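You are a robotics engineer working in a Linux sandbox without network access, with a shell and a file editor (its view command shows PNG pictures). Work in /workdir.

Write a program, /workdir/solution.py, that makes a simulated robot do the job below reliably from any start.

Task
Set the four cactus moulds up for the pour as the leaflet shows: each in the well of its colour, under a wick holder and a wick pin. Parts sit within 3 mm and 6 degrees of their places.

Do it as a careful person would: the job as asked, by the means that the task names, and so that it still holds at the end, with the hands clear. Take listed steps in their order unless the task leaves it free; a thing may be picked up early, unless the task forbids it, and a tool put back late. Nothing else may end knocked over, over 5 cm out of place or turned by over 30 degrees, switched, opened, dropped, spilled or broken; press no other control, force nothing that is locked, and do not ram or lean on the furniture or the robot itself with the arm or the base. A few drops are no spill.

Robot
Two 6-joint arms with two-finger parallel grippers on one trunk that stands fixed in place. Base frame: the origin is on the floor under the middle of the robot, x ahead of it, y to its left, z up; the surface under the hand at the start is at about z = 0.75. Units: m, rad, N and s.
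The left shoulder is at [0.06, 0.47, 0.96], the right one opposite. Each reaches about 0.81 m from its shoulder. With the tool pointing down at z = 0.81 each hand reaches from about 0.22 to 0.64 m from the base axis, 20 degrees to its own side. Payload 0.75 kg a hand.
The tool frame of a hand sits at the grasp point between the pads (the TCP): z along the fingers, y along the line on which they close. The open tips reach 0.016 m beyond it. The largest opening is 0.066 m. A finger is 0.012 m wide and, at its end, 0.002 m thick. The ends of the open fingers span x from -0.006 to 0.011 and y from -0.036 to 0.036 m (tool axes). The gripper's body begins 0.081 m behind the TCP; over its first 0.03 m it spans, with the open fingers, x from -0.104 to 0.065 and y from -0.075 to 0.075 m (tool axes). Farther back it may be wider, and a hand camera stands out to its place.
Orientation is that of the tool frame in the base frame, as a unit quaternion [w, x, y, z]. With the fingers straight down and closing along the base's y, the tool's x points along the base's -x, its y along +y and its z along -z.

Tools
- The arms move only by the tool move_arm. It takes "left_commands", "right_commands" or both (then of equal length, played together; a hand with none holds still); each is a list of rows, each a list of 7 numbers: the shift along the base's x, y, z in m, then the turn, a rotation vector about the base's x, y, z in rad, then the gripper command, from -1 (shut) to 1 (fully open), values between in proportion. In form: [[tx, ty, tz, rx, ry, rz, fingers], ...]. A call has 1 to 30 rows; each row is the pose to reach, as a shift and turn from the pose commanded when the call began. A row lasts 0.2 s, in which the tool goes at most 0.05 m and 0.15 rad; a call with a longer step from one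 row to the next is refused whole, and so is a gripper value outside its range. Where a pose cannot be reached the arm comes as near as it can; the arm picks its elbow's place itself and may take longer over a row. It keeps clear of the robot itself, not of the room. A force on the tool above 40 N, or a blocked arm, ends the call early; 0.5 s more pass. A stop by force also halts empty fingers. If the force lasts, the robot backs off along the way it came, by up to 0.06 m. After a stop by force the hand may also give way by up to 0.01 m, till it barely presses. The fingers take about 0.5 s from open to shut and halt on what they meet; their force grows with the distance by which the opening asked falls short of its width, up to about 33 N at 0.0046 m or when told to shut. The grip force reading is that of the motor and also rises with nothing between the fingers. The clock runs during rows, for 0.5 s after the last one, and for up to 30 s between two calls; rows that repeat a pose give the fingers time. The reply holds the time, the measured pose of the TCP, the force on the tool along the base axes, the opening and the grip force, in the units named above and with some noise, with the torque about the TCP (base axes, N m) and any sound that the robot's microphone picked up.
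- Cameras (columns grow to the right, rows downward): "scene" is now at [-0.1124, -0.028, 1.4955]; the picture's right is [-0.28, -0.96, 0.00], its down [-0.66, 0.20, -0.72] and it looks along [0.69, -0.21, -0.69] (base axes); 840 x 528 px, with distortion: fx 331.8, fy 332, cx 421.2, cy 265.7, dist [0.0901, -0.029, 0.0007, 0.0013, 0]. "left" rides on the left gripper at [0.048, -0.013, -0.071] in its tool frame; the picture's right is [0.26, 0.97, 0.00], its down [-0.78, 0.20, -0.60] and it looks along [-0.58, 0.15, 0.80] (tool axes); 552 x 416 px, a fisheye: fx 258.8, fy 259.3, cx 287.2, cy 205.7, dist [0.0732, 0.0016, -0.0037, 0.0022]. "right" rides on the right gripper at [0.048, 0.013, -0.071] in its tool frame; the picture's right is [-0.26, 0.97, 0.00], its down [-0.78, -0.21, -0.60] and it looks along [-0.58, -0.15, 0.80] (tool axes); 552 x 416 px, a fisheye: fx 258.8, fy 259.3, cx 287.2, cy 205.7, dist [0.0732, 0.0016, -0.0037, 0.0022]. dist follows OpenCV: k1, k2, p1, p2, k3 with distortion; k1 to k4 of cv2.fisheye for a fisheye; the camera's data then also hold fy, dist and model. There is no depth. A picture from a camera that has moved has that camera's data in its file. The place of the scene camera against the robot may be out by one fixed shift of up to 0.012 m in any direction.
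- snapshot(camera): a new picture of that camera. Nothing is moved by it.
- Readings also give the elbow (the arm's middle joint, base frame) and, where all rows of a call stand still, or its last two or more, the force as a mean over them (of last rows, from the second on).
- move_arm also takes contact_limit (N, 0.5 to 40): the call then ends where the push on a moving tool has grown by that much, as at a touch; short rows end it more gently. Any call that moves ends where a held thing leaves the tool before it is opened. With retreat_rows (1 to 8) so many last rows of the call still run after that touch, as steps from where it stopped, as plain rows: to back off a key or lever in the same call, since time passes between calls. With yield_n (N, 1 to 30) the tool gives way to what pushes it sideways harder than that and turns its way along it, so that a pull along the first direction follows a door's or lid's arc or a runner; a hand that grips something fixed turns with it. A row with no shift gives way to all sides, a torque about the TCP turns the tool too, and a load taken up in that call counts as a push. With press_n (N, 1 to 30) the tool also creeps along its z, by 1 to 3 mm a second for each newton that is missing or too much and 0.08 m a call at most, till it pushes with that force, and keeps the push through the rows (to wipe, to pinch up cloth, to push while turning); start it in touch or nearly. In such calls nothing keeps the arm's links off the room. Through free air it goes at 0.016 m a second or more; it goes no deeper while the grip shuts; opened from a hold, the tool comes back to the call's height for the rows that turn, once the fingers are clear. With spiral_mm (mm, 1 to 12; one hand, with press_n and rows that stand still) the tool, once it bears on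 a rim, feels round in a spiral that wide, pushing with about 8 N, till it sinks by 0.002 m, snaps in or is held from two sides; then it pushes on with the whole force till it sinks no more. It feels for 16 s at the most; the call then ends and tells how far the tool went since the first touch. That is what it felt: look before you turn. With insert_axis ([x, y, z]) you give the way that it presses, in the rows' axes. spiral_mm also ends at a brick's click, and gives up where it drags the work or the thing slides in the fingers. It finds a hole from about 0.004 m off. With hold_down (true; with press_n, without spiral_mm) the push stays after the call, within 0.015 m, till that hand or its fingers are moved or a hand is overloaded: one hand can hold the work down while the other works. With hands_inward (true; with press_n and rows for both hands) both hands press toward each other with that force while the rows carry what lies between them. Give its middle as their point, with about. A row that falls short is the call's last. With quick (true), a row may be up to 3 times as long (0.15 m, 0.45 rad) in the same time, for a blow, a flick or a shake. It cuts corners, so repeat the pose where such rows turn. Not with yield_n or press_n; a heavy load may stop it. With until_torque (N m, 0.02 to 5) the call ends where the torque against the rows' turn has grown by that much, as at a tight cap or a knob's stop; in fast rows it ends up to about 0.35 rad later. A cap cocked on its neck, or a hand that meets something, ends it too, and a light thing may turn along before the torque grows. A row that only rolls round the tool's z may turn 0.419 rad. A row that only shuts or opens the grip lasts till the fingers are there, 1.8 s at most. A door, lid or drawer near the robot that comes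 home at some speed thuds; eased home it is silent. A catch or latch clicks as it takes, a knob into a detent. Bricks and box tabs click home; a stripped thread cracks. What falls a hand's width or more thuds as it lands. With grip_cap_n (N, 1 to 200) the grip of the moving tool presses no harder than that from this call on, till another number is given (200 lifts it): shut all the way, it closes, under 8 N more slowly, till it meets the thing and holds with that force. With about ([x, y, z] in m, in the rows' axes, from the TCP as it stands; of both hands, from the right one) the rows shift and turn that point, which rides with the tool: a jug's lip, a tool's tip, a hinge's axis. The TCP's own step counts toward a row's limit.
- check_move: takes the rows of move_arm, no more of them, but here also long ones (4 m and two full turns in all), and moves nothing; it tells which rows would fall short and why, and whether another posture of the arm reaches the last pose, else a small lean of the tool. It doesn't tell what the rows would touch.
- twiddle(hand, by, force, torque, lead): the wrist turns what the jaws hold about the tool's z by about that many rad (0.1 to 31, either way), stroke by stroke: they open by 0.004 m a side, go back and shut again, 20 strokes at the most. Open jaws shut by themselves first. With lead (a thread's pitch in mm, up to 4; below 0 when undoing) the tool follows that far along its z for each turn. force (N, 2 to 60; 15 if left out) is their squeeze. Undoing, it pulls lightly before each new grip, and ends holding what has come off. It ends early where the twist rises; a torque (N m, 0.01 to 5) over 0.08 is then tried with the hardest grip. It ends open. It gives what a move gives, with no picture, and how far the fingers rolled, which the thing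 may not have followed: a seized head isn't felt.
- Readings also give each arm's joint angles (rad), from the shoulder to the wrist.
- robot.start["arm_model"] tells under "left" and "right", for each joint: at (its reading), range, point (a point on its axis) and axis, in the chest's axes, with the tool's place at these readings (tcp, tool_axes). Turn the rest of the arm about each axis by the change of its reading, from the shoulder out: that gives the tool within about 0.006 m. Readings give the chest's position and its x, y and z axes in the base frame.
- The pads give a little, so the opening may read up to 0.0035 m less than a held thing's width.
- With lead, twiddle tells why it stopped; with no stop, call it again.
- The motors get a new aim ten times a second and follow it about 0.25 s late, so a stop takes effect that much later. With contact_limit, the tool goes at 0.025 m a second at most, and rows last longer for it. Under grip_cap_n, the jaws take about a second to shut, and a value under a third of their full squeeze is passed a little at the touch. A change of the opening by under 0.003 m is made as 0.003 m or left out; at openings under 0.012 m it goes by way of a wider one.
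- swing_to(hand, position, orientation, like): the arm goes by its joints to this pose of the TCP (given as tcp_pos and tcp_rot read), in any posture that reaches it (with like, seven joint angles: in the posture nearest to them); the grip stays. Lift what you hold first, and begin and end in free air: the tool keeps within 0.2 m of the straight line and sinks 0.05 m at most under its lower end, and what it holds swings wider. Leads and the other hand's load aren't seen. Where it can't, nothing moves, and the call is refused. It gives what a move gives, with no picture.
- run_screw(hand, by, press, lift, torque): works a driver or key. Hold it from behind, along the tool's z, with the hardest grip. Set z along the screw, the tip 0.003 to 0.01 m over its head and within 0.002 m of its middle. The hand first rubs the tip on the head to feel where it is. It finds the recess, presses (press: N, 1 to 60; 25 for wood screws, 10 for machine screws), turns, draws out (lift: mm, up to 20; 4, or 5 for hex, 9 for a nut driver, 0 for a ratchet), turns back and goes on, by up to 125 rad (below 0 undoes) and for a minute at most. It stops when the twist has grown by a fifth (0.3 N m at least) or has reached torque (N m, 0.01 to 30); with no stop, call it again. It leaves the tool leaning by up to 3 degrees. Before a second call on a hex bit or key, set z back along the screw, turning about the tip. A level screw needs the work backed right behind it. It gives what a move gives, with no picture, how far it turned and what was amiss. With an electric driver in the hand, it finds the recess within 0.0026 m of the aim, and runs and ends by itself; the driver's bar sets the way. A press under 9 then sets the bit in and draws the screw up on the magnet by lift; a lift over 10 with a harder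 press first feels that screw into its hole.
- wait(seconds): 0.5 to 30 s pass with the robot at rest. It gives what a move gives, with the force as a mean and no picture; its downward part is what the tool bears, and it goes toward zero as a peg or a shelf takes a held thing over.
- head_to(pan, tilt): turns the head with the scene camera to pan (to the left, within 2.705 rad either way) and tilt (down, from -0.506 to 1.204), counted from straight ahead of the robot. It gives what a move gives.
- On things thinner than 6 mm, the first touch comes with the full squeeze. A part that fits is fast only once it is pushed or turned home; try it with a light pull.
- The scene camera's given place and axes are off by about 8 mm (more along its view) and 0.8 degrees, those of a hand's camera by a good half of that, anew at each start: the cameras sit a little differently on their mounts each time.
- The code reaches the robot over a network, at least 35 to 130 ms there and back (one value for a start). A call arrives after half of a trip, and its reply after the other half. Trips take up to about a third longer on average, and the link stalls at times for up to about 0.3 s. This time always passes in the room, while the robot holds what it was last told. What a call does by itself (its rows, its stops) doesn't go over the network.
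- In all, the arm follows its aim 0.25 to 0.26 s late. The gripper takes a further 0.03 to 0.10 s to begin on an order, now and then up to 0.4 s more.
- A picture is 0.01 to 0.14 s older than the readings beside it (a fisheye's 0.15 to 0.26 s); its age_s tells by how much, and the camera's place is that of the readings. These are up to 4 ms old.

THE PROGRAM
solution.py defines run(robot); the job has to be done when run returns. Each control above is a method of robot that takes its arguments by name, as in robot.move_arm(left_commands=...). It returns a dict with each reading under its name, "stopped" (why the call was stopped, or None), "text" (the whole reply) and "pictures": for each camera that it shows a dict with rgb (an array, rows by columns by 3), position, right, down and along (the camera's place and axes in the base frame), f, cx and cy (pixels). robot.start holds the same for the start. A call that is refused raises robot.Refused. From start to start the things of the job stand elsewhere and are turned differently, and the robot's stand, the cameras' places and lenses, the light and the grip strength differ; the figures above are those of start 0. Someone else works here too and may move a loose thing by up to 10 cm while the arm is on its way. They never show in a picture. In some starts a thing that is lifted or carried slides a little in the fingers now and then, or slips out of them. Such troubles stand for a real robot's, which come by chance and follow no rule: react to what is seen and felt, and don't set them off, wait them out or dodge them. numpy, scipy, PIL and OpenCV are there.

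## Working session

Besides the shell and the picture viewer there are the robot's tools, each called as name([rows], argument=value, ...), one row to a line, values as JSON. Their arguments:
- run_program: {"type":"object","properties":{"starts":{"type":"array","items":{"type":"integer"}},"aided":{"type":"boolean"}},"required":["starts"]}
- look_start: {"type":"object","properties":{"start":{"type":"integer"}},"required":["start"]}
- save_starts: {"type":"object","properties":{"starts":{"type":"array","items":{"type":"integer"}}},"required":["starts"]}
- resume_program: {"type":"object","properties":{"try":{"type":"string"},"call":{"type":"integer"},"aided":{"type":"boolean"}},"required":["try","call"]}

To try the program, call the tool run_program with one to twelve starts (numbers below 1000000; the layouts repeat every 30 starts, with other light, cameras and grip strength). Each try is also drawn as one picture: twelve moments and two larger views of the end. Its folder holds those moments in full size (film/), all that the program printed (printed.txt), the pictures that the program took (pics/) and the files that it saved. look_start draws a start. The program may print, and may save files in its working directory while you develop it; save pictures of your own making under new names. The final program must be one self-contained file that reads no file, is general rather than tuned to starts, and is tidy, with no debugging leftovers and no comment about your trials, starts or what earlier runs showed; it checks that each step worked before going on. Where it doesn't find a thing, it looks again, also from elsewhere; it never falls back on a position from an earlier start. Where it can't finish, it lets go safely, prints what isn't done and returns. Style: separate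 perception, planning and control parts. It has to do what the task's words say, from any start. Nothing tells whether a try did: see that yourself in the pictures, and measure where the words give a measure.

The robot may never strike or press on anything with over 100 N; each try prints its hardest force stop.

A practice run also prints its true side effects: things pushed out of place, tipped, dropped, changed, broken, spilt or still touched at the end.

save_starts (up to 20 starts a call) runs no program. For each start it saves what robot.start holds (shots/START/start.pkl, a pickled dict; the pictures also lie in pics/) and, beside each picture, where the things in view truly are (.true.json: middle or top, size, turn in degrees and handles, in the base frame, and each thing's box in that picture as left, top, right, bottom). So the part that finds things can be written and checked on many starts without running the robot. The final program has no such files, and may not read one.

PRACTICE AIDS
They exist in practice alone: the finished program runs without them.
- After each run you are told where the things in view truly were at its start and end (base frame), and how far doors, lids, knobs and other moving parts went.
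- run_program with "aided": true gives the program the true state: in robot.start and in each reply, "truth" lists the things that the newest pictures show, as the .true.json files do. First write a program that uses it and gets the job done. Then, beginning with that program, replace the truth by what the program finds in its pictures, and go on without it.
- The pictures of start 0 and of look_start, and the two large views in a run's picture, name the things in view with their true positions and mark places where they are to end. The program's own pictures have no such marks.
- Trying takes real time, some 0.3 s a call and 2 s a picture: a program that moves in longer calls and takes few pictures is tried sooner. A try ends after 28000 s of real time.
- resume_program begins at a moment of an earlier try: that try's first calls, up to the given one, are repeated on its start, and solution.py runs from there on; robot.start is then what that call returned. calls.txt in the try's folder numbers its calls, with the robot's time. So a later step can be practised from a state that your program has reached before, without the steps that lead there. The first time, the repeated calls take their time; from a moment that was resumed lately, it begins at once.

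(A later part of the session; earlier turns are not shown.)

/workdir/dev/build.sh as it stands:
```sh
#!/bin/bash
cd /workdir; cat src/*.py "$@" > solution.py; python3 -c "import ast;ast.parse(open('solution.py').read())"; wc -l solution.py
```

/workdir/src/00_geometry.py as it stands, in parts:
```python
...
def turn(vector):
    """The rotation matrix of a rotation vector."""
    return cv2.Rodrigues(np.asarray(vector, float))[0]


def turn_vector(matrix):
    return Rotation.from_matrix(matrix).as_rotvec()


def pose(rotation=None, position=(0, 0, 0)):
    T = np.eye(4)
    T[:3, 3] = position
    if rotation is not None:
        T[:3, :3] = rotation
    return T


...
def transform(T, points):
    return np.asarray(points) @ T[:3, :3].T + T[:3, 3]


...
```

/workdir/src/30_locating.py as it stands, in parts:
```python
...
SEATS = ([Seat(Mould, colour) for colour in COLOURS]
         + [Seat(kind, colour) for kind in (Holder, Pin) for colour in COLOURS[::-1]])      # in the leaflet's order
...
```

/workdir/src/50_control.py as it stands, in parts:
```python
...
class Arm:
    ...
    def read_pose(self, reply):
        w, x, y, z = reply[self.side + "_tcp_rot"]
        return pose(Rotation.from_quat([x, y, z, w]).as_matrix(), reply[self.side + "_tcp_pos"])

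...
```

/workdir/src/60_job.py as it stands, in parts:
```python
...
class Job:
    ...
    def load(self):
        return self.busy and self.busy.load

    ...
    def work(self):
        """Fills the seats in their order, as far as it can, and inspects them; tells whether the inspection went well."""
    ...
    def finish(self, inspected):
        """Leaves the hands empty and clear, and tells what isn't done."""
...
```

```bash
cd /workdir; export OMP_NUM_THREADS=1; python3 dev/drops.py 027_start303 0 480 | cut -c1-150 | head -60; python3 dev/drops.py 027_start310 0 300 | cut -c1-150 | head -40; python3 dev/an.py pics 027_start301 3 0.9 68 236 243 260 287 334 347 353 421
```

```text
6 # calibrate
10 pick Mpu right tilt 0 lean 15
25 place [0.0 -120.0 8.0] tilt 0
30 MISHAP THROWN
37   hints Mpu right
40   hints Mpu scene [-214.8 65.1 16]
50   find Mpu - | M[-215.0 66.0 16.0]t90 y-3
55   hints Mpu left [42.2 -73.3 69] [-213.8 71 20.1] [71.4 -103.1 48]
65   find Mpu - 
75   find Mpu - | M[-215.0 66.0 16.0]t90 y-2
81   hints Mpu right
84   hints Mpu right [-209.1 62.8 15.1] [52 -133.9 74.9] [68 -147.8 46.9]
92   find Mpu - | M[-216.0 66.0 16.0]t90 y-2
101   find Mpu - | M[-216.0 66.0 16.0]t90 y-1
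106   hints Mpu right
109   hints Mpu right
112   hints Mpu right
117   hints Mpu right
122   hints Mpu right
128   hints Mpu left [-0.6 119.8 27.1]
138   find Mpu - | M[-216.0 66.0 16.0]t90 y0
142   hints Mpu left
148   hints Mpu right
153   hints Mpu right
158   hints Mpu right
163   hints Mpu right
163 MISHAP no part for it can be found and grasped
170   hints Mpu right
173   hints Mpu scene
176   hints Mpu left [37.5 -65.4 72.9] [39.6 -78.4 68.8] [70.8 -103.1 47.8]
185   find Mpu - 
194   find Mpu - 
200   hints Mpu right
203   hints Mpu right [-210.1 62.7 16.3] [68.1 -141.8 45.7]
212   find Mpu - 
222   find Mpu - 
227   hints Mpu right
230   hints Mpu right
233   hints Mpu right
238   hints Mpu right
243   hints Mpu right
249   hints Mpu left [-0.3 119.9 27.1]
259   find Mpu - 
263   hints Mpu left
269   hints Mpu right
274   hints Mpu right
279   hints Mpu right
284   hints Mpu right
284 MISHAP no part for it can be found and grasped
291   hints Mpu right
294   hints Mpu scene
297   hints Mpu left [71.5 -106.2 47.6] [37.3 -69.5 74.7] [-210.8 73.9 25.5]
308   find Mpu - 
316   find Mpu - 
325   find Mpu [78.2 -115.3 44.3]t6 z-29 x1 
325 MISHAP no part for it can be found and grasped
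332   hints Mpu right
335   hints Mpu scene
338   hints Mpu right
341   hints Mpu right
6 # calibrate
10 pick Mpu right tilt 0 lean 21
28 place [0.0 -120.0 8.0] tilt 0
34 MISHAP THROWN
41   hints Mpu right [-12.6 99.3 69]
47   find Mpu [1.0 121.2 36.6]t102 z-63 x126 | M[1.0 121.0 36.0]t75 y-138
47 MISHAP no part for it can be found and grasped
54   hints Mpu right [-0.7 112.1 46]
63   find Mpu [1.3 121.1 36.0]t102 z-64 x71 
63 MISHAP no part for it can be found and grasped
70   hints Mpu right [-0.7 112.1 47]
78   find Mpu [1.5 118.6 37.0]t98 z-65 x73 
78 MISHAP no part for it can be found and grasped
85   hints Mpu right [-2.7 116 42] [0.4 112 47]
97   find Mpu [1.5 120.1 35.8]t163 z-15 x-178 
97 MISHAP no part for it can be found and grasped
104   hints Mpu left [-4.5 124 42] [-14.6 135 80]
110   find Mpu - 
116   find Mpu - 
119   hints Mpu scene [-33.5 119.1 68.1] [-24.5 120.1 69.1] [61.3 -124.6 85.9]
125   find Mpu - 
133   find Mpu - 
138   hints Mpu right [-0.6 111 47.1]
141   hints Mpu right
144   hints Mpu right
149   hints Mpu left
152   hints Mpu left [63.5 -96.8 46.8] [41.5 -88.9 67.8] [74.6 -121.7 41.7]
164   find Mpu - 
174   find Mpu - 
184   find Mpu - 
190   hints Mpu right [-11.6 120 42.2]
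193   hints Mpu right
198   hints Mpu left [0.4 136 48.2]
204   hints Mpu right [54.5 -162.7 47.5] [65.5 -152.6 46.5] [73.5 -162.6 41.5]
214   find Mpu - 
221   hints Mpu left
227   hints Mpu right
232   hints Mpu right [70.3 -192.7 36.4] [62.3 -190.7 40.5]
242   find Mpu - 
247   hints Mpu right
```

View /workdir/v/a.png

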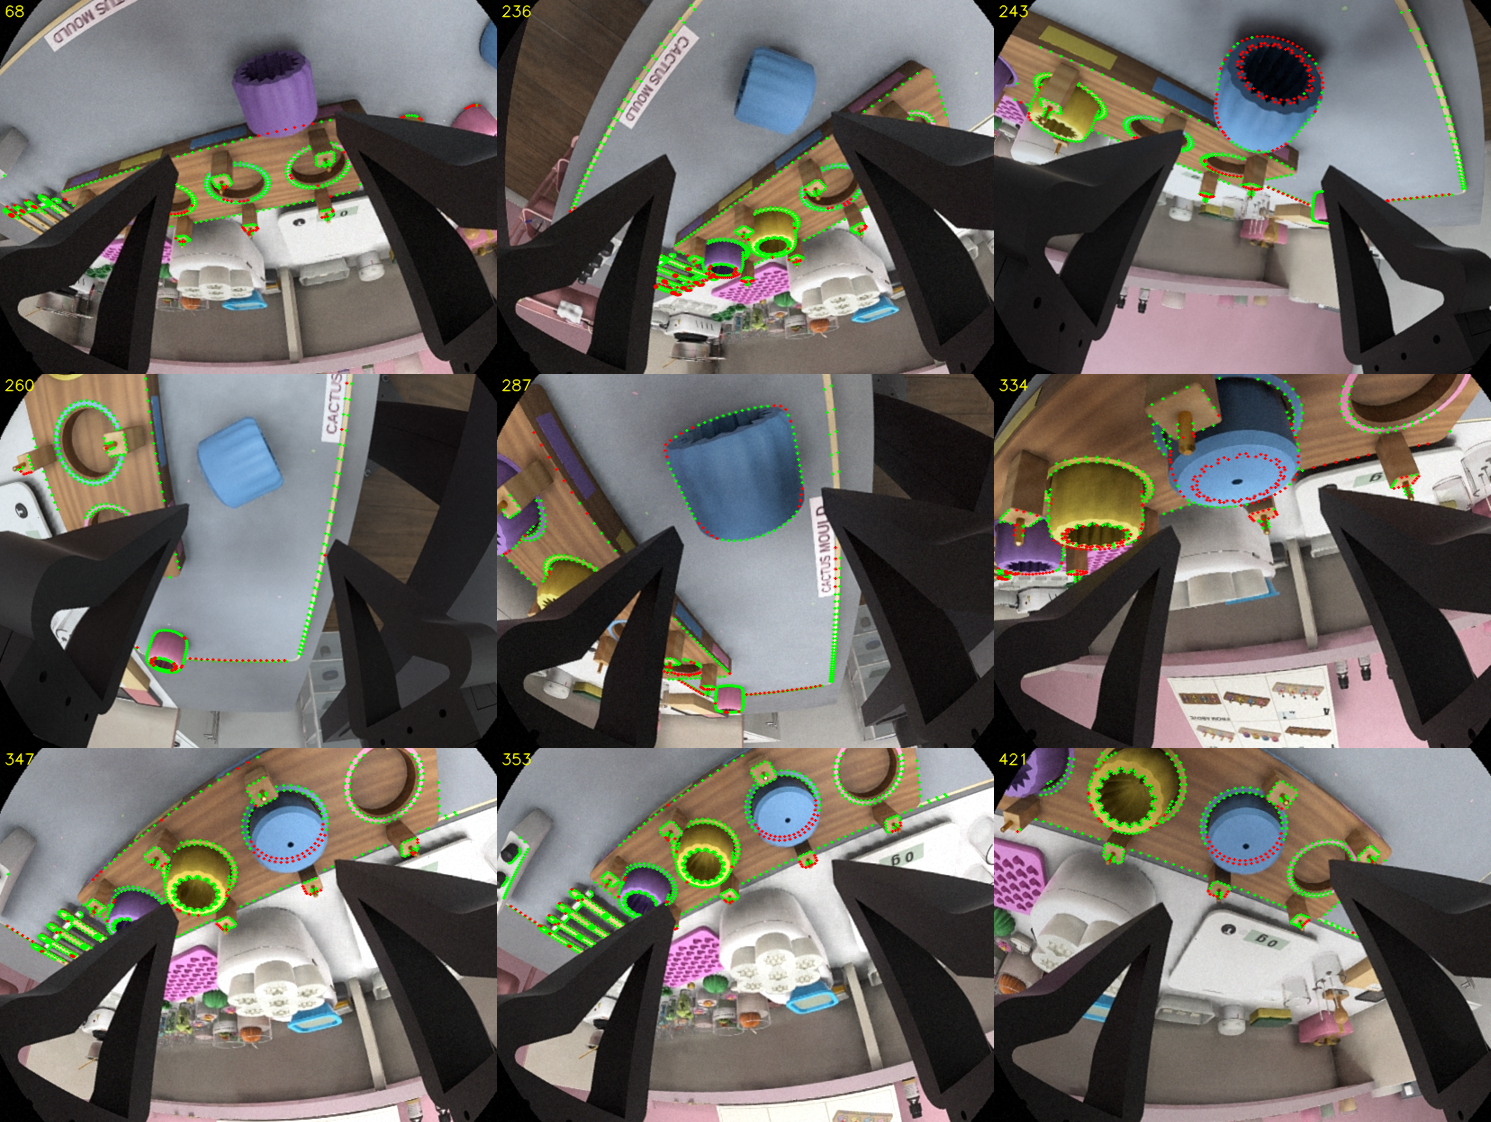

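```bash
cd /workdir; cat > dev/x5.py <<'EOF'


# ---- experiment: each mould slips out once on its way to the well
SEATS[:] = SEATS[:4]
Job.LEGS_PER_SEAT, Job.SEARCHES, Job.INSPECTIONS = 7, 1, 1
below = lambda seat: []


class _Dropper:
    def __init__(self, robot):
        self._r, self.start, self.Refused = robot, robot.start, robot.Refused
        self.rng = np.random.default_rng(int(abs(robot.start["right_tcp_pos"][0]) * 1e4 + abs(robot.start["left_force"][0]) * 1e3))
        self.goal, self.done = None, []

    def __getattr__(self, name):
        return getattr(self._r, name)

    def move_arm(self, **kw):
        job = self.job
        key = "left_commands" if "left_commands" in kw else "right_commands"
        rows = np.array(kw[key])
        if self.goal is None or not job.load:
            return self._r.move_arm(**kw)
        arm = job.busy
        near = np.linalg.norm((transform(arm.tool, arm.load.at[:3, 3]) + rows[:, :3] - self.goal)[:, :2], axis=1) < self.within
        if not near.any() or np.ptp(rows[:, :2], axis=0).max() < 0.01:
            return self._r.move_arm(**kw)
        k = near.argmax()
        rows = np.vstack([rows, rows[-1:], rows[-1:], rows[-1:]])[:min(k + 3, 30)]
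        rows[min(k, 27):, 6] = 1
        self.goal = None
        self._r.move_arm(**{key: rows.tolist()})
        reply = self._r.wait(seconds=0.5)
        aim = pose(turn(rows[-1, 3:6]) @ arm.aim[:3, :3], arm.aim[:3, 3] + rows[-1, :3])
        now = arm.read_pose(reply)
        row = [*(now - aim)[:3, 3], *turn_vector(now[:3, :3] @ aim[:3, :3].T), -1]
        reply = dict(self._r.move_arm(**{key: [row] * 6}))
        reply["stopped"] = "DROP"
        return reply


_place = Job.place


def _marking(self, arm, where, entry):
    robot = self.robot
    if entry and arm.load.part not in robot.done:
        robot.done.append(arm.load.part)
        robot.goal, robot.within = where()[:3, 3], robot.rng.uniform(0.015, 0.14)
    return _place(self, arm, where, entry)


Job.place = _marking


def run(robot):
    robot = _Dropper(robot)
    robot.job = job = Job(robot)
    job.finish(job.work())
EOF
dev/build.sh dev/x5.py dev/hook.py
```

```text
2314 solution.py
```

run_program(starts=[330,331,332,333,334,336], aided=true)

```text
start 330: the program ran to its end; ended at 980 s after 533 calls; force stops 0; side effects: none; picture: runs/028_start330/film.png
truly, at the start (base frame, m): pink cactus mould middle [0.415, 0.235, 0.779], turned -90.0 degrees; three-hole wick holder middle [0.415, -0.28, 0.773], turned -90.0 degrees; wick pin middle [0.285, -0.24, 0.792], turned -90.0 degrees; blue cactus mould middle [0.315, 0.235, 0.779], turned -90.0 degrees; three-hole wick holder middle [0.415, -0.32, 0.773], turned -90.0 degrees; wick pin middle [0.285, -0.29, 0.792], turned -90.0 degrees; yellow cactus mould middle [0.415, 0.147, 0.779], turned -90.0 degrees; three-hole wick holder middle [0.415, -0.36, 0.773], turned -90.0 degrees; wick pin middle [0.285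, -0.34, 0.792], turned -90.0 degrees; purple cactus mould middle [0.315, 0.147, 0.779], turned -90.0 degrees; three-hole wick holder middle [0.415, -0.4, 0.773], turned -90.0 degrees; wick pin middle [0.285, -0.39, 0.792], turned -90.0 degrees; mould stand middle [0.415, -0.07, 0.789], turned -90.0 degrees; cactus mould board middle [0.355, -0.07, 0.778], turned -90.0 degrees; kitchen scale tare button middle [0.539, 0.02, 0.769], slid to -0.0 (shut 0.0, open 0.002); seven-cup succulent mould middle [0.561, -0.113, 0.836], turned -80.0 degrees
truly, at the end (base frame, m): pink cactus mould middle [0.415, 0.05, 0.787], turned -90.0 degrees; three-hole wick holder middle [0.415, -0.28, 0.773], turned -90.0 degrees; wick pin middle [0.285, -0.24, 0.792], turned -90.0 degrees; blue cactus mould middle [0.414, -0.03, 0.787], turned 157.0 degrees; three-hole wick holder middle [0.415, -0.32, 0.773], turned -90.0 degrees; wick pin middle [0.285, -0.29, 0.792], turned -90.0 degrees; yellow cactus mould middle [0.274, 0.1, 0.779], turned 37.0 degrees; three-hole wick holder middle [0.415, -0.36, 0.773], turned -90.0 degrees; wick pin middle [0.285, -0.34, 0.792], turned -90.0 degrees; purple cactus mould middle [0.415, -0.189, 0.787], turned -90.0 degrees; three-hole wick holder middle [0.415, -0.4, 0.773], turned -90.0 degrees; wick pin middle [0.285, -0.39, 0.792], turned -90.0 degrees; small flower mould middle [0.534, -0.583, 0.756], turned -65.0 degrees; cactus mould middle [0.537, -0.638, 0.769], turned -90.0 degrees; flat daisy mould middle [0.573, -0.511, 0.755], turned -77.0 degrees; ink pad middle [0.6, 0.495, 0.758], turned -90.0 degrees
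truly, parts that move: kitchen scale tare button slides from 0 (shut) to 2 (open) mm: -0 at the start, -0 to -0 on the way, -0 at the end; tool case lid turns from 0 (shut) to 100 (open) degrees: -0 at the start, -0 to -0 on the way, -0 at the end; heat dial turns from 0 (shut) to 252 (open) degrees: 0 at the start, 0 to 0 on the way, 0 at the end
51 advance: right arm stopped: DROP
146 advance: right arm stopped: DROP
201 advance: a part isn't where it was
244 advance: a part isn't where it was
344 advance: no part for it can be found and grasped
348 advance: no part for it can be found and grasped
371 advance: left arm stopped: DROP
457 advance: left arm stopped: DROP
533 not done: mould at yellow well
calls 533 cpu 69 mishaps 8

start 331: the program ran to its end; ended at 1177 s after 630 calls; force stops 0; side effects: none; picture: runs/028_start331/film.png
truly, at the start (base frame, m): pink cactus mould middle [0.465, 0.235, 0.779], turned -90.0 degrees; three-hole wick holder middle [0.465, -0.28, 0.773], turned -90.0 degrees; wick pin middle [0.335, -0.24, 0.792], turned -90.0 degrees; blue cactus mould middle [0.365, 0.235, 0.779], turned -90.0 degrees; three-hole wick holder middle [0.465, -0.32, 0.773], turned -90.0 degrees; wick pin middle [0.335, -0.29, 0.792], turned -90.0 degrees; yellow cactus mould middle [0.465, 0.147, 0.779], turned -90.0 degrees; three-hole wick holder middle [0.465, -0.36, 0.773], turned -90.0 degrees; wick pin middle [0.335, -0.34, 0.792], turned -90.0 degrees; purple cactus mould middle [0.365, 0.147, 0.779], turned -90.0 degrees; three-hole wick holder middle [0.465, -0.4, 0.773], turned -90.0 degrees; wick pin middle [0.335, -0.39, 0.792], turned -90.0 degrees; cactus mould board middle [0.405, -0.07, 0.778], turned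 -90.0 degrees; mould stand middle [0.465, -0.07, 0.789], turned -90.0 degrees; kitchen scale tare button middle [0.589, 0.02, 0.769], slid to -0.0 (shut 0.0, open 0.002); seven-cup succulent mould middle [0.611, -0.113, 0.836], turned -80.0 degrees
truly, at the end (base frame, m): pink cactus mould middle [0.466, 0.05, 0.787], turned -89.0 degrees; three-hole wick holder middle [0.465, -0.28, 0.773], turned -90.0 degrees; wick pin middle [0.335, -0.24, 0.792], turned -90.0 degrees; blue cactus mould middle [0.368, 0.017, 0.784], turned -91.0 degrees; three-hole wick holder middle [0.465, -0.32, 0.773], turned -90.0 degrees; wick pin middle [0.335, -0.29, 0.792], turned -90.0 degrees; yellow cactus mould middle [0.465, -0.109, 0.787], turned -90.0 degrees; three-hole wick holder middle [0.465, -0.36, 0.773], turned -90.0 degrees; wick pin middle [0.335, -0.34, 0.792], turned -90.0 degrees; purple cactus mould middle [0.354, -0.073, 0.784], turned -144.0 degrees; three-hole wick holder middle [0.465, -0.4, 0.773], turned -90.0 degrees; wick pin middle [0.335, -0.39, 0.792], turned -90.0 degrees; small flower mould middle [0.585, -0.583, 0.756], turned -65.0 degrees; cactus mould middle [0.588, -0.638, 0.769], turned -90.0 degrees; flat daisy mould middle [0.623, -0.511, 0.755], turned -77.0 degrees; ink pad middle [0.65, 0.495, 0.758], turned -90.0 degrees
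truly, parts that move: kitchen scale tare button slides from 0 (shut) to 2 (open) mm: -0 at the start, -0 to -0 on the way, -0 at the end; tool case lid turns from 0 (shut) to 100 (open) degrees: -0 at the start, -0 to -0 on the way, -0 at the end; heat dial turns from 0 (shut) to 252 (open) degrees: 0 at the start, 0 to 0 on the way, 0 at the end
13 advance: a part isn't where it was
53 advance: right arm stopped: DROP
69 advance: no part for it can be found and grasped
116 advance: no part for it can be found and grasped
163 advance: no part for it can be found and grasped
210 advance: no part for it can be found and grasped
283 advance: no part for it can be found and grasped
335 advance: right arm stopped: DROP
450 advance: right arm stopped: DROP
522 advance: no part for it can be found and grasped
526 advance: no part for it can be found and grasped
530 advance: no part for it can be found and grasped
534 advance: no part for it can be found and grasped
538 advance: no part for it can be found and grasped
630 not done: mould at purple well
630 not done: mould at blue well
calls 630 cpu 98 mishaps 15

start 332: the program ran to its end; ended at 726 s after 406 calls; force stops 0; side effects: none; picture: runs/028_start332/film.png
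truly, at the start (base frame, m): pink cactus mould middle [0.415, 0.285, 0.779], turned -90.0 degrees; three-hole wick holder middle [0.415, -0.23, 0.773], turned -90.0 degrees; wick pin middle [0.285, -0.19, 0.792], turned -90.0 degrees; blue cactus mould middle [0.315, 0.285, 0.779], turned -90.0 degrees; three-hole wick holder middle [0.415, -0.27, 0.773], turned -90.0 degrees; wick pin middle [0.285, -0.24, 0.792], turned -90.0 degrees; yellow cactus mould middle [0.415, 0.197, 0.779], turned -90.0 degrees; three-hole wick holder middle [0.415, -0.31, 0.773], turned -90.0 degrees; wick pin middle [0.285, -0.29, 0.792], turned -90.0 degrees; purple cactus mould middle [0.315, 0.197, 0.779], turned -90.0 degrees; three-hole wick holder middle [0.415, -0.35, 0.773], turned -90.0 degrees; wick pin middle [0.285, -0.34, 0.792], turned -90.0 degrees; mould stand middle [0.415, -0.02, 0.789], turned -90.0 degrees; cactus mould board middle [0.355, -0.02, 0.778], turned -90.0 degrees; seven-cup succulent mould middle [0.561, -0.063, 0.836], turned -80.0 degrees; kitchen scale tare button middle [0.539, 0.07, 0.769], slid to -0.0 (shut 0.0, open 0.002)
truly, at the end (base frame, m): pink cactus mould middle [0.415, 0.1, 0.787], turned -90.0 degrees; three-hole wick holder middle [0.415, -0.23, 0.773], turned -90.0 degrees; wick pin middle [0.285, -0.19, 0.792], turned -90.0 degrees; blue cactus mould middle [0.415, 0.02, 0.787], turned -90.0 degrees; three-hole wick holder middle [0.415, -0.27, 0.773], turned -90.0 degrees; wick pin middle [0.285, -0.24, 0.792], turned -90.0 degrees; yellow cactus mould middle [0.415, -0.06, 0.787], turned -90.0 degrees; three-hole wick holder middle [0.415, -0.31, 0.773], turned -90.0 degrees; wick pin middle [0.285, -0.29, 0.792], turned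 -90.0 degrees; purple cactus mould middle [0.414, -0.14, 0.787], turned -90.0 degrees; three-hole wick holder middle [0.415, -0.35, 0.773], turned -90.0 degrees; wick pin middle [0.285, -0.34, 0.792], turned -90.0 degrees; cactus mould middle [0.537, -0.588, 0.769], turned -90.0 degrees; small flower mould middle [0.534, -0.533, 0.756], turned -65.0 degrees; brown mailer box middle [0.552, 0.4, 0.763], turned -88.0 degrees; flat daisy mould middle [0.573, -0.461, 0.755], turned -77.0 degrees
truly, parts that move: kitchen scale tare button slides from 0 (shut) to 2 (open) mm: -0 at the start, -0 to -0 on the way, -0 at the end; heat dial turns from 0 (shut) to 252 (open) degrees: 0 at the start, 0 to 0 on the way, 0 at the end; tool case lid turns from 0 (shut) to 100 (open) degrees: -0 at the start, -0 to -0 on the way, -0 at the end
51 advance: right arm stopped: DROP
123 advance: left arm stopped: DROP
138 advance: no part for it can be found and grasped
175 advance: a part isn't where it was
207 advance: a part isn't where it was
288 advance: left arm stopped: DROP
345 advance: left arm stopped: DROP
calls 406 cpu 59 mishaps 7

start 333: the program ran to its end; ended at 779 s after 443 calls; force stops 0; side effects: none; picture: runs/028_start333/film.png
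truly, at the start (base frame, m): pink cactus mould middle [0.415, 0.185, 0.779], turned -90.0 degrees; three-hole wick holder middle [0.415, -0.33, 0.773], turned -90.0 degrees; wick pin middle [0.285, -0.29, 0.792], turned -90.0 degrees; blue cactus mould middle [0.315, 0.185, 0.779], turned -90.0 degrees; three-hole wick holder middle [0.415, -0.37, 0.773], turned -90.0 degrees; wick pin middle [0.285, -0.34, 0.792], turned -90.0 degrees; yellow cactus mould middle [0.415, 0.097, 0.779], turned -90.0 degrees; three-hole wick holder middle [0.415, -0.41, 0.773], turned -90.0 degrees; wick pin middle [0.285, -0.39, 0.792], turned -90.0 degrees; purple cactus mould middle [0.315, 0.097, 0.779], turned -90.0 degrees; three-hole wick holder middle [0.415, -0.45, 0.773], turned -90.0 degrees; wick pin middle [0.285, -0.44, 0.792], turned -90.0 degrees; mould stand middle [0.415, -0.12, 0.789], turned -90.0 degrees; brown mailer box middle [0.552, 0.3, 0.763], turned -88.0 degrees; cactus mould board middle [0.355, -0.12, 0.778], turned -90.0 degrees; seven-cup succulent mould middle [0.561, -0.163, 0.836], turned -80.0 degrees
truly, at the end (base frame, m): pink cactus mould middle [0.415, 0.001, 0.787], turned -90.0 degrees; three-hole wick holder middle [0.415, -0.33, 0.773], turned -90.0 degrees; wick pin middle [0.285, -0.29, 0.792], turned -90.0 degrees; blue cactus mould middle [0.415, -0.08, 0.787], turned -90.0 degrees; three-hole wick holder middle [0.415, -0.37, 0.773], turned -90.0 degrees; wick pin middle [0.285, -0.34, 0.792], turned -90.0 degrees; yellow cactus mould middle [0.415, -0.161, 0.787], turned 67.0 degrees; three-hole wick holder middle [0.415, -0.41, 0.773], turned -90.0 degrees; wick pin middle [0.285, -0.39, 0.792], turned -90.0 degrees; purple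 cactus mould middle [0.416, -0.24, 0.787], turned -90.0 degrees; three-hole wick holder middle [0.415, -0.45, 0.773], turned -90.0 degrees; wick pin middle [0.285, -0.44, 0.792], turned -90.0 degrees; small flower mould middle [0.535, -0.633, 0.756], turned -65.0 degrees; flat daisy mould middle [0.573, -0.561, 0.755], turned -77.0 degrees; cactus mould middle [0.538, -0.688, 0.769], turned -90.0 degrees; ink pad middle [0.6, 0.445, 0.758], turned -90.0 degrees
truly, parts that move: kitchen scale tare button slides from 0 (shut) to 2 (open) mm: -0 at the start, -0 to -0 on the way, -0 at the end; tool case lid turns from 0 (shut) to 100 (open) degrees: -0 at the start, -0 to -0 on the way, -0 at the end
29 advance: right arm stopped: DROP
116 advance: right arm stopped: DROP
135 advance: no part for it can be found and grasped
185 advance: a part isn't where it was
324 advance: right arm stopped: DROP
382 advance: left arm stopped: DROP
calls 443 cpu 54 mishaps 6

start 334: the program ran to its end; ended at 1418 s after 734 calls; force stops 0; side effects: none; picture: runs/028_start334/film.png
truly, at the start (base frame, m): pink cactus mould middle [0.515, 0.085, 0.779], turned -90.0 degrees; three-hole wick holder middle [0.515, -0.43, 0.773], turned -90.0 degrees; wick pin middle [0.385, -0.39, 0.792], turned -90.0 degrees; blue cactus mould middle [0.415, 0.085, 0.779], turned -90.0 degrees; three-hole wick holder middle [0.515, -0.47, 0.773], turned -90.0 degrees; wick pin middle [0.385, -0.44, 0.792], turned -90.0 degrees; yellow cactus mould middle [0.515, -0.003, 0.779], turned -90.0 degrees; three-hole wick holder middle [0.515, -0.51, 0.773], turned -90.0 degrees; wick pin middle [0.385, -0.49, 0.792], turned -90.0 degrees; purple cactus mould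 middle [0.415, -0.003, 0.779], turned -90.0 degrees; three-hole wick holder middle [0.515, -0.55, 0.773], turned -90.0 degrees; wick pin middle [0.385, -0.54, 0.792], turned -90.0 degrees; cactus mould board middle [0.455, -0.22, 0.778], turned -90.0 degrees; mould stand middle [0.515, -0.22, 0.789], turned -90.0 degrees; seven-cup succulent mould middle [0.661, -0.263, 0.836], turned -80.0 degrees; kitchen scale tare button middle [0.639, -0.13, 0.769], slid to -0.0 (shut 0.0, open 0.002)
truly, at the end (base frame, m): pink cactus mould middle [0.515, -0.1, 0.787], turned -90.0 degrees; three-hole wick holder middle [0.515, -0.43, 0.773], turned -90.0 degrees; wick pin middle [0.385, -0.39, 0.792], turned -90.0 degrees; blue cactus mould middle [0.515, -0.18, 0.787], turned 146.0 degrees; three-hole wick holder middle [0.515, -0.47, 0.773], turned -90.0 degrees; wick pin middle [0.385, -0.44, 0.792], turned -90.0 degrees; yellow cactus mould middle [0.515, -0.003, 0.779], turned -90.0 degrees; three-hole wick holder middle [0.515, -0.51, 0.773], turned -90.0 degrees; wick pin middle [0.385, -0.49, 0.792], turned -90.0 degrees; purple cactus mould middle [0.515, -0.259, 0.796], turned -44.0 degrees; three-hole wick holder middle [0.515, -0.55, 0.773], turned -90.0 degrees; wick pin middle [0.385, -0.54, 0.792], turned -90.0 degrees; cactus mould board middle [0.455, -0.22, 0.778], turned -90.0 degrees; mould stand middle [0.515, -0.22, 0.789], turned -90.0 degrees
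truly, parts that move: kitchen scale tare button slides from 0 (shut) to 2 (open) mm: -0 at the start, -0 to -0 on the way, -0 at the end; tool case lid turns from 0 (shut) to 100 (open) degrees: -0 at the start, -0 to -0 on the way, -0 at the end
31 advance: right arm stopped: DROP
84 advance: no part for it can be found and grasped
129 advance: a part isn't where it was
184 advance: a part isn't where it was
226 advance: a part isn't where it was
270 advance: a part isn't where it was
309 advance: no part for it can be found and grasped
349 advance: no part for it can be found and grasped
366 advance: a part isn't where it was
418 advance: no part for it can be found and grasped
435 advance: no part for it can be found and grasped
451 advance: no part for it can be found and grasped
467 advance: no part for it can be found and grasped
483 advance: no part for it can be found and grasped
734 not done: mould at purple well
734 not done: mould at yellow well
calls 734 cpu 139 mishaps 18

start 336: the program ran to its end; ended at 874 s after 518 calls; force stops 0; side effects: none; picture: runs/028_start336/film.png
truly, at the start (base frame, m): pink cactus mould middle [0.515, 0.185, 0.779], turned -90.0 degrees; three-hole wick holder middle [0.515, -0.33, 0.773], turned -90.0 degrees; wick pin middle [0.385, -0.29, 0.792], turned -90.0 degrees; blue cactus mould middle [0.415, 0.185, 0.779], turned -90.0 degrees; three-hole wick holder middle [0.515, -0.37, 0.773], turned -90.0 degrees; wick pin middle [0.385, -0.34, 0.792], turned -90.0 degrees; yellow cactus mould middle [0.515, 0.097, 0.779], turned -90.0 degrees; three-hole wick holder middle [0.515, -0.41, 0.773], turned -90.0 degrees; wick pin middle [0.385, -0.39, 0.792], turned -90.0 degrees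; purple cactus mould middle [0.415, 0.097, 0.779], turned -90.0 degrees; three-hole wick holder middle [0.515, -0.45, 0.773], turned -90.0 degrees; wick pin middle [0.385, -0.44, 0.792], turned -90.0 degrees; cactus mould board middle [0.455, -0.12, 0.778], turned -90.0 degrees; mould stand middle [0.515, -0.12, 0.789], turned -90.0 degrees; brown mailer box middle [0.652, 0.3, 0.763], turned -88.0 degrees; round candle glass middle [0.66, 0.16, 0.773], turned -90.0 degrees
truly, at the end (base frame, m): pink cactus mould middle [0.516, 0.0, 0.787], turned -90.0 degrees; three-hole wick holder middle [0.515, -0.33, 0.773], turned -90.0 degrees; wick pin middle [0.385, -0.29, 0.792], turned -90.0 degrees; blue cactus mould middle [0.515, -0.079, 0.787], turned -90.0 degrees; three-hole wick holder middle [0.515, -0.37, 0.773], turned -90.0 degrees; wick pin middle [0.385, -0.34, 0.792], turned -90.0 degrees; yellow cactus mould middle [0.515, -0.16, 0.787], turned -90.0 degrees; three-hole wick holder middle [0.515, -0.41, 0.773], turned -90.0 degrees; wick pin middle [0.385, -0.39, 0.792], turned -90.0 degrees; purple cactus mould middle [0.515, -0.24, 0.787], turned -90.0 degrees; three-hole wick holder middle [0.515, -0.45, 0.773], turned -90.0 degrees; wick pin middle [0.385, -0.44, 0.792], turned -90.0 degrees; small flower mould middle [0.634, -0.633, 0.756], turned -65.0 degrees
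truly, parts that move: kitchen scale tare button slides from 0 (shut) to 2 (open) mm: -0 at the start, -0 to -0 on the way, -0 at the end; tool case lid turns from 0 (shut) to 100 (open) degrees: -0 at the start, -0 to -0 on the way, -0 at the end
17 advance: a part isn't where it was
53 advance: right arm stopped: DROP
150 advance: right arm stopped: DROP
249 advance: right arm stopped: DROP
308 advance: part has come to sit too badly in fingers
379 advance: left arm stopped: DROP
445 advance: part has come to sit too badly in fingers
calls 518 cpu 51 mishaps 7
```

```bash
cd /workdir; ls; ls runs | tail -30; wc -l src/*; cat dev/build.sh; cat dev/drops.py
```

```text
dev
pics
runs
shots
solution.py
src
start0
v
022_start134
022_start142
022_start145
023_start134
023_start142
024_start38
024_start41
024_start58
025_start33
025_start38
025_start44
025_start55
026_start202
026_start213
026_start224
026_start235
026_start246
026_start257
026_start268
026_start279
027_start301
027_start303
027_start304
027_start310
028_start330
028_start331
028_start332
028_start333
028_start334
028_start336
   105 src/00_geometry.py
   320 src/10_shapes.py
   327 src/20_fitting.py
   404 src/30_locating.py
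   169 src/35_eyes.py
    66 src/40_kinematics.py
   212 src/45_planning.py
   154 src/50_control.py
   371 src/60_job.py
  2128 total
#!/bin/bash
cd /workdir; cat src/*.py "$@" > solution.py; python3 -c "import ast;ast.parse(open('solution.py').read())"; wc -l solution.py
# lists events round lost parts, with the truth of whatever is out of its usual places
exec(open('/workdir/dev/an.py').read().split('\nif __name__')[0])
def odd(C,n,S):
    while n>0 and not C[n]['reply'].get('truth'): n-=1
    out=[]
    for t in C[n]['reply'].get('truth',[]):
        k={'cactus mould':'M','wick holder':'H','wick pin':'P'}.get(' '.join(t['name'].split()[-2:]))
        if not k or t['name']=='cactus mould': continue
        c=(np.array(t['centre'])-S)*1e3
        home=[(0,y,z) for y in(-120,-40,40,120) for z in(28,51,40)]+[(0,-210-40*i,14.5) for i in range(4)]+[(-130,-170-50*i,33) for i in range(4)]+[(x,y,20) for x in(0,-100) for y in(217,305)]
        if np.linalg.norm(home-c,axis=1).min()>3.5 or t['tilt']>3: out.append(k+f1(c)+'t%d y%d'%(t['tilt'],t['yaw']))
    return ' '.join(out)
def standS(C): return np.array([*[t for c in C.values() for t in c['reply'].get('truth',[]) if t['name']=='mould stand'][0]['centre'][:2],.759])
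if __name__=='__main__':
    d,L=load(sys.argv[1]); C=calls(L); S=standS(C); n0,n1=(list(map(int,sys.argv[2:]))+[0,1e9][len(sys.argv)-2:])[:2]; last=None
    for e in L:
        n=e.get('n',0)
        if e['ev'] in('look','survey') and e.get('bodies') and e['bodies'][1][0] is not None: ST=e['bodies'][1][0]
        if not max(n0,7)<=n<=n1: continue
        if e['ev']=='mishap': print(n,'MISHAP',e['text'][-300:])
        elif e['ev']=='find':
            s=''
            if e['found']:
                T=inverse(ST)@e['at'][0]; s=f1(transform(T,[0,0,SH[e['part']].HEIGHT/2])*1e3)+'t%d z%d x%d'%(angle_between(T[:3,2],Z)/DEG,heading(T[:3,2])/DEG,heading(T[:3,0])/DEG)
            o=odd(C,n,S); print(n,'  find',NAMES[e['part']],s or '-','| '+o if o!=last else ''); last=o
        elif e['ev']=='hints': print(n,'  hints',NAMES[e['part']],C[n]['kw'].get('camera'),*[f1(transform(inverse(ST),p)*1e3).replace('.0','') for p in np.round(e.get('points',[]),3)])
        elif e['ev']=='pick': print(e['n0'],'pick',NAMES[e['part']],e['side'],'tilt %d'%(angle_between(e['at'][:3,2],Z)/DEG),'lean %d'%(np.arccos(-(e['at']@e['grasp'])[2,2])/DEG))
        elif e['ev']=='place': print(e['n0'],'place',f1((inverse(ST)@e['goal'])[:3,3]*1e3),'tilt %d'%(angle_between(e['goal'][:3,2],Z)/DEG))
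        elif e['ev'] in('calibrate','set_down','inspect'): print(e['n0'],'#',e['ev'])
```

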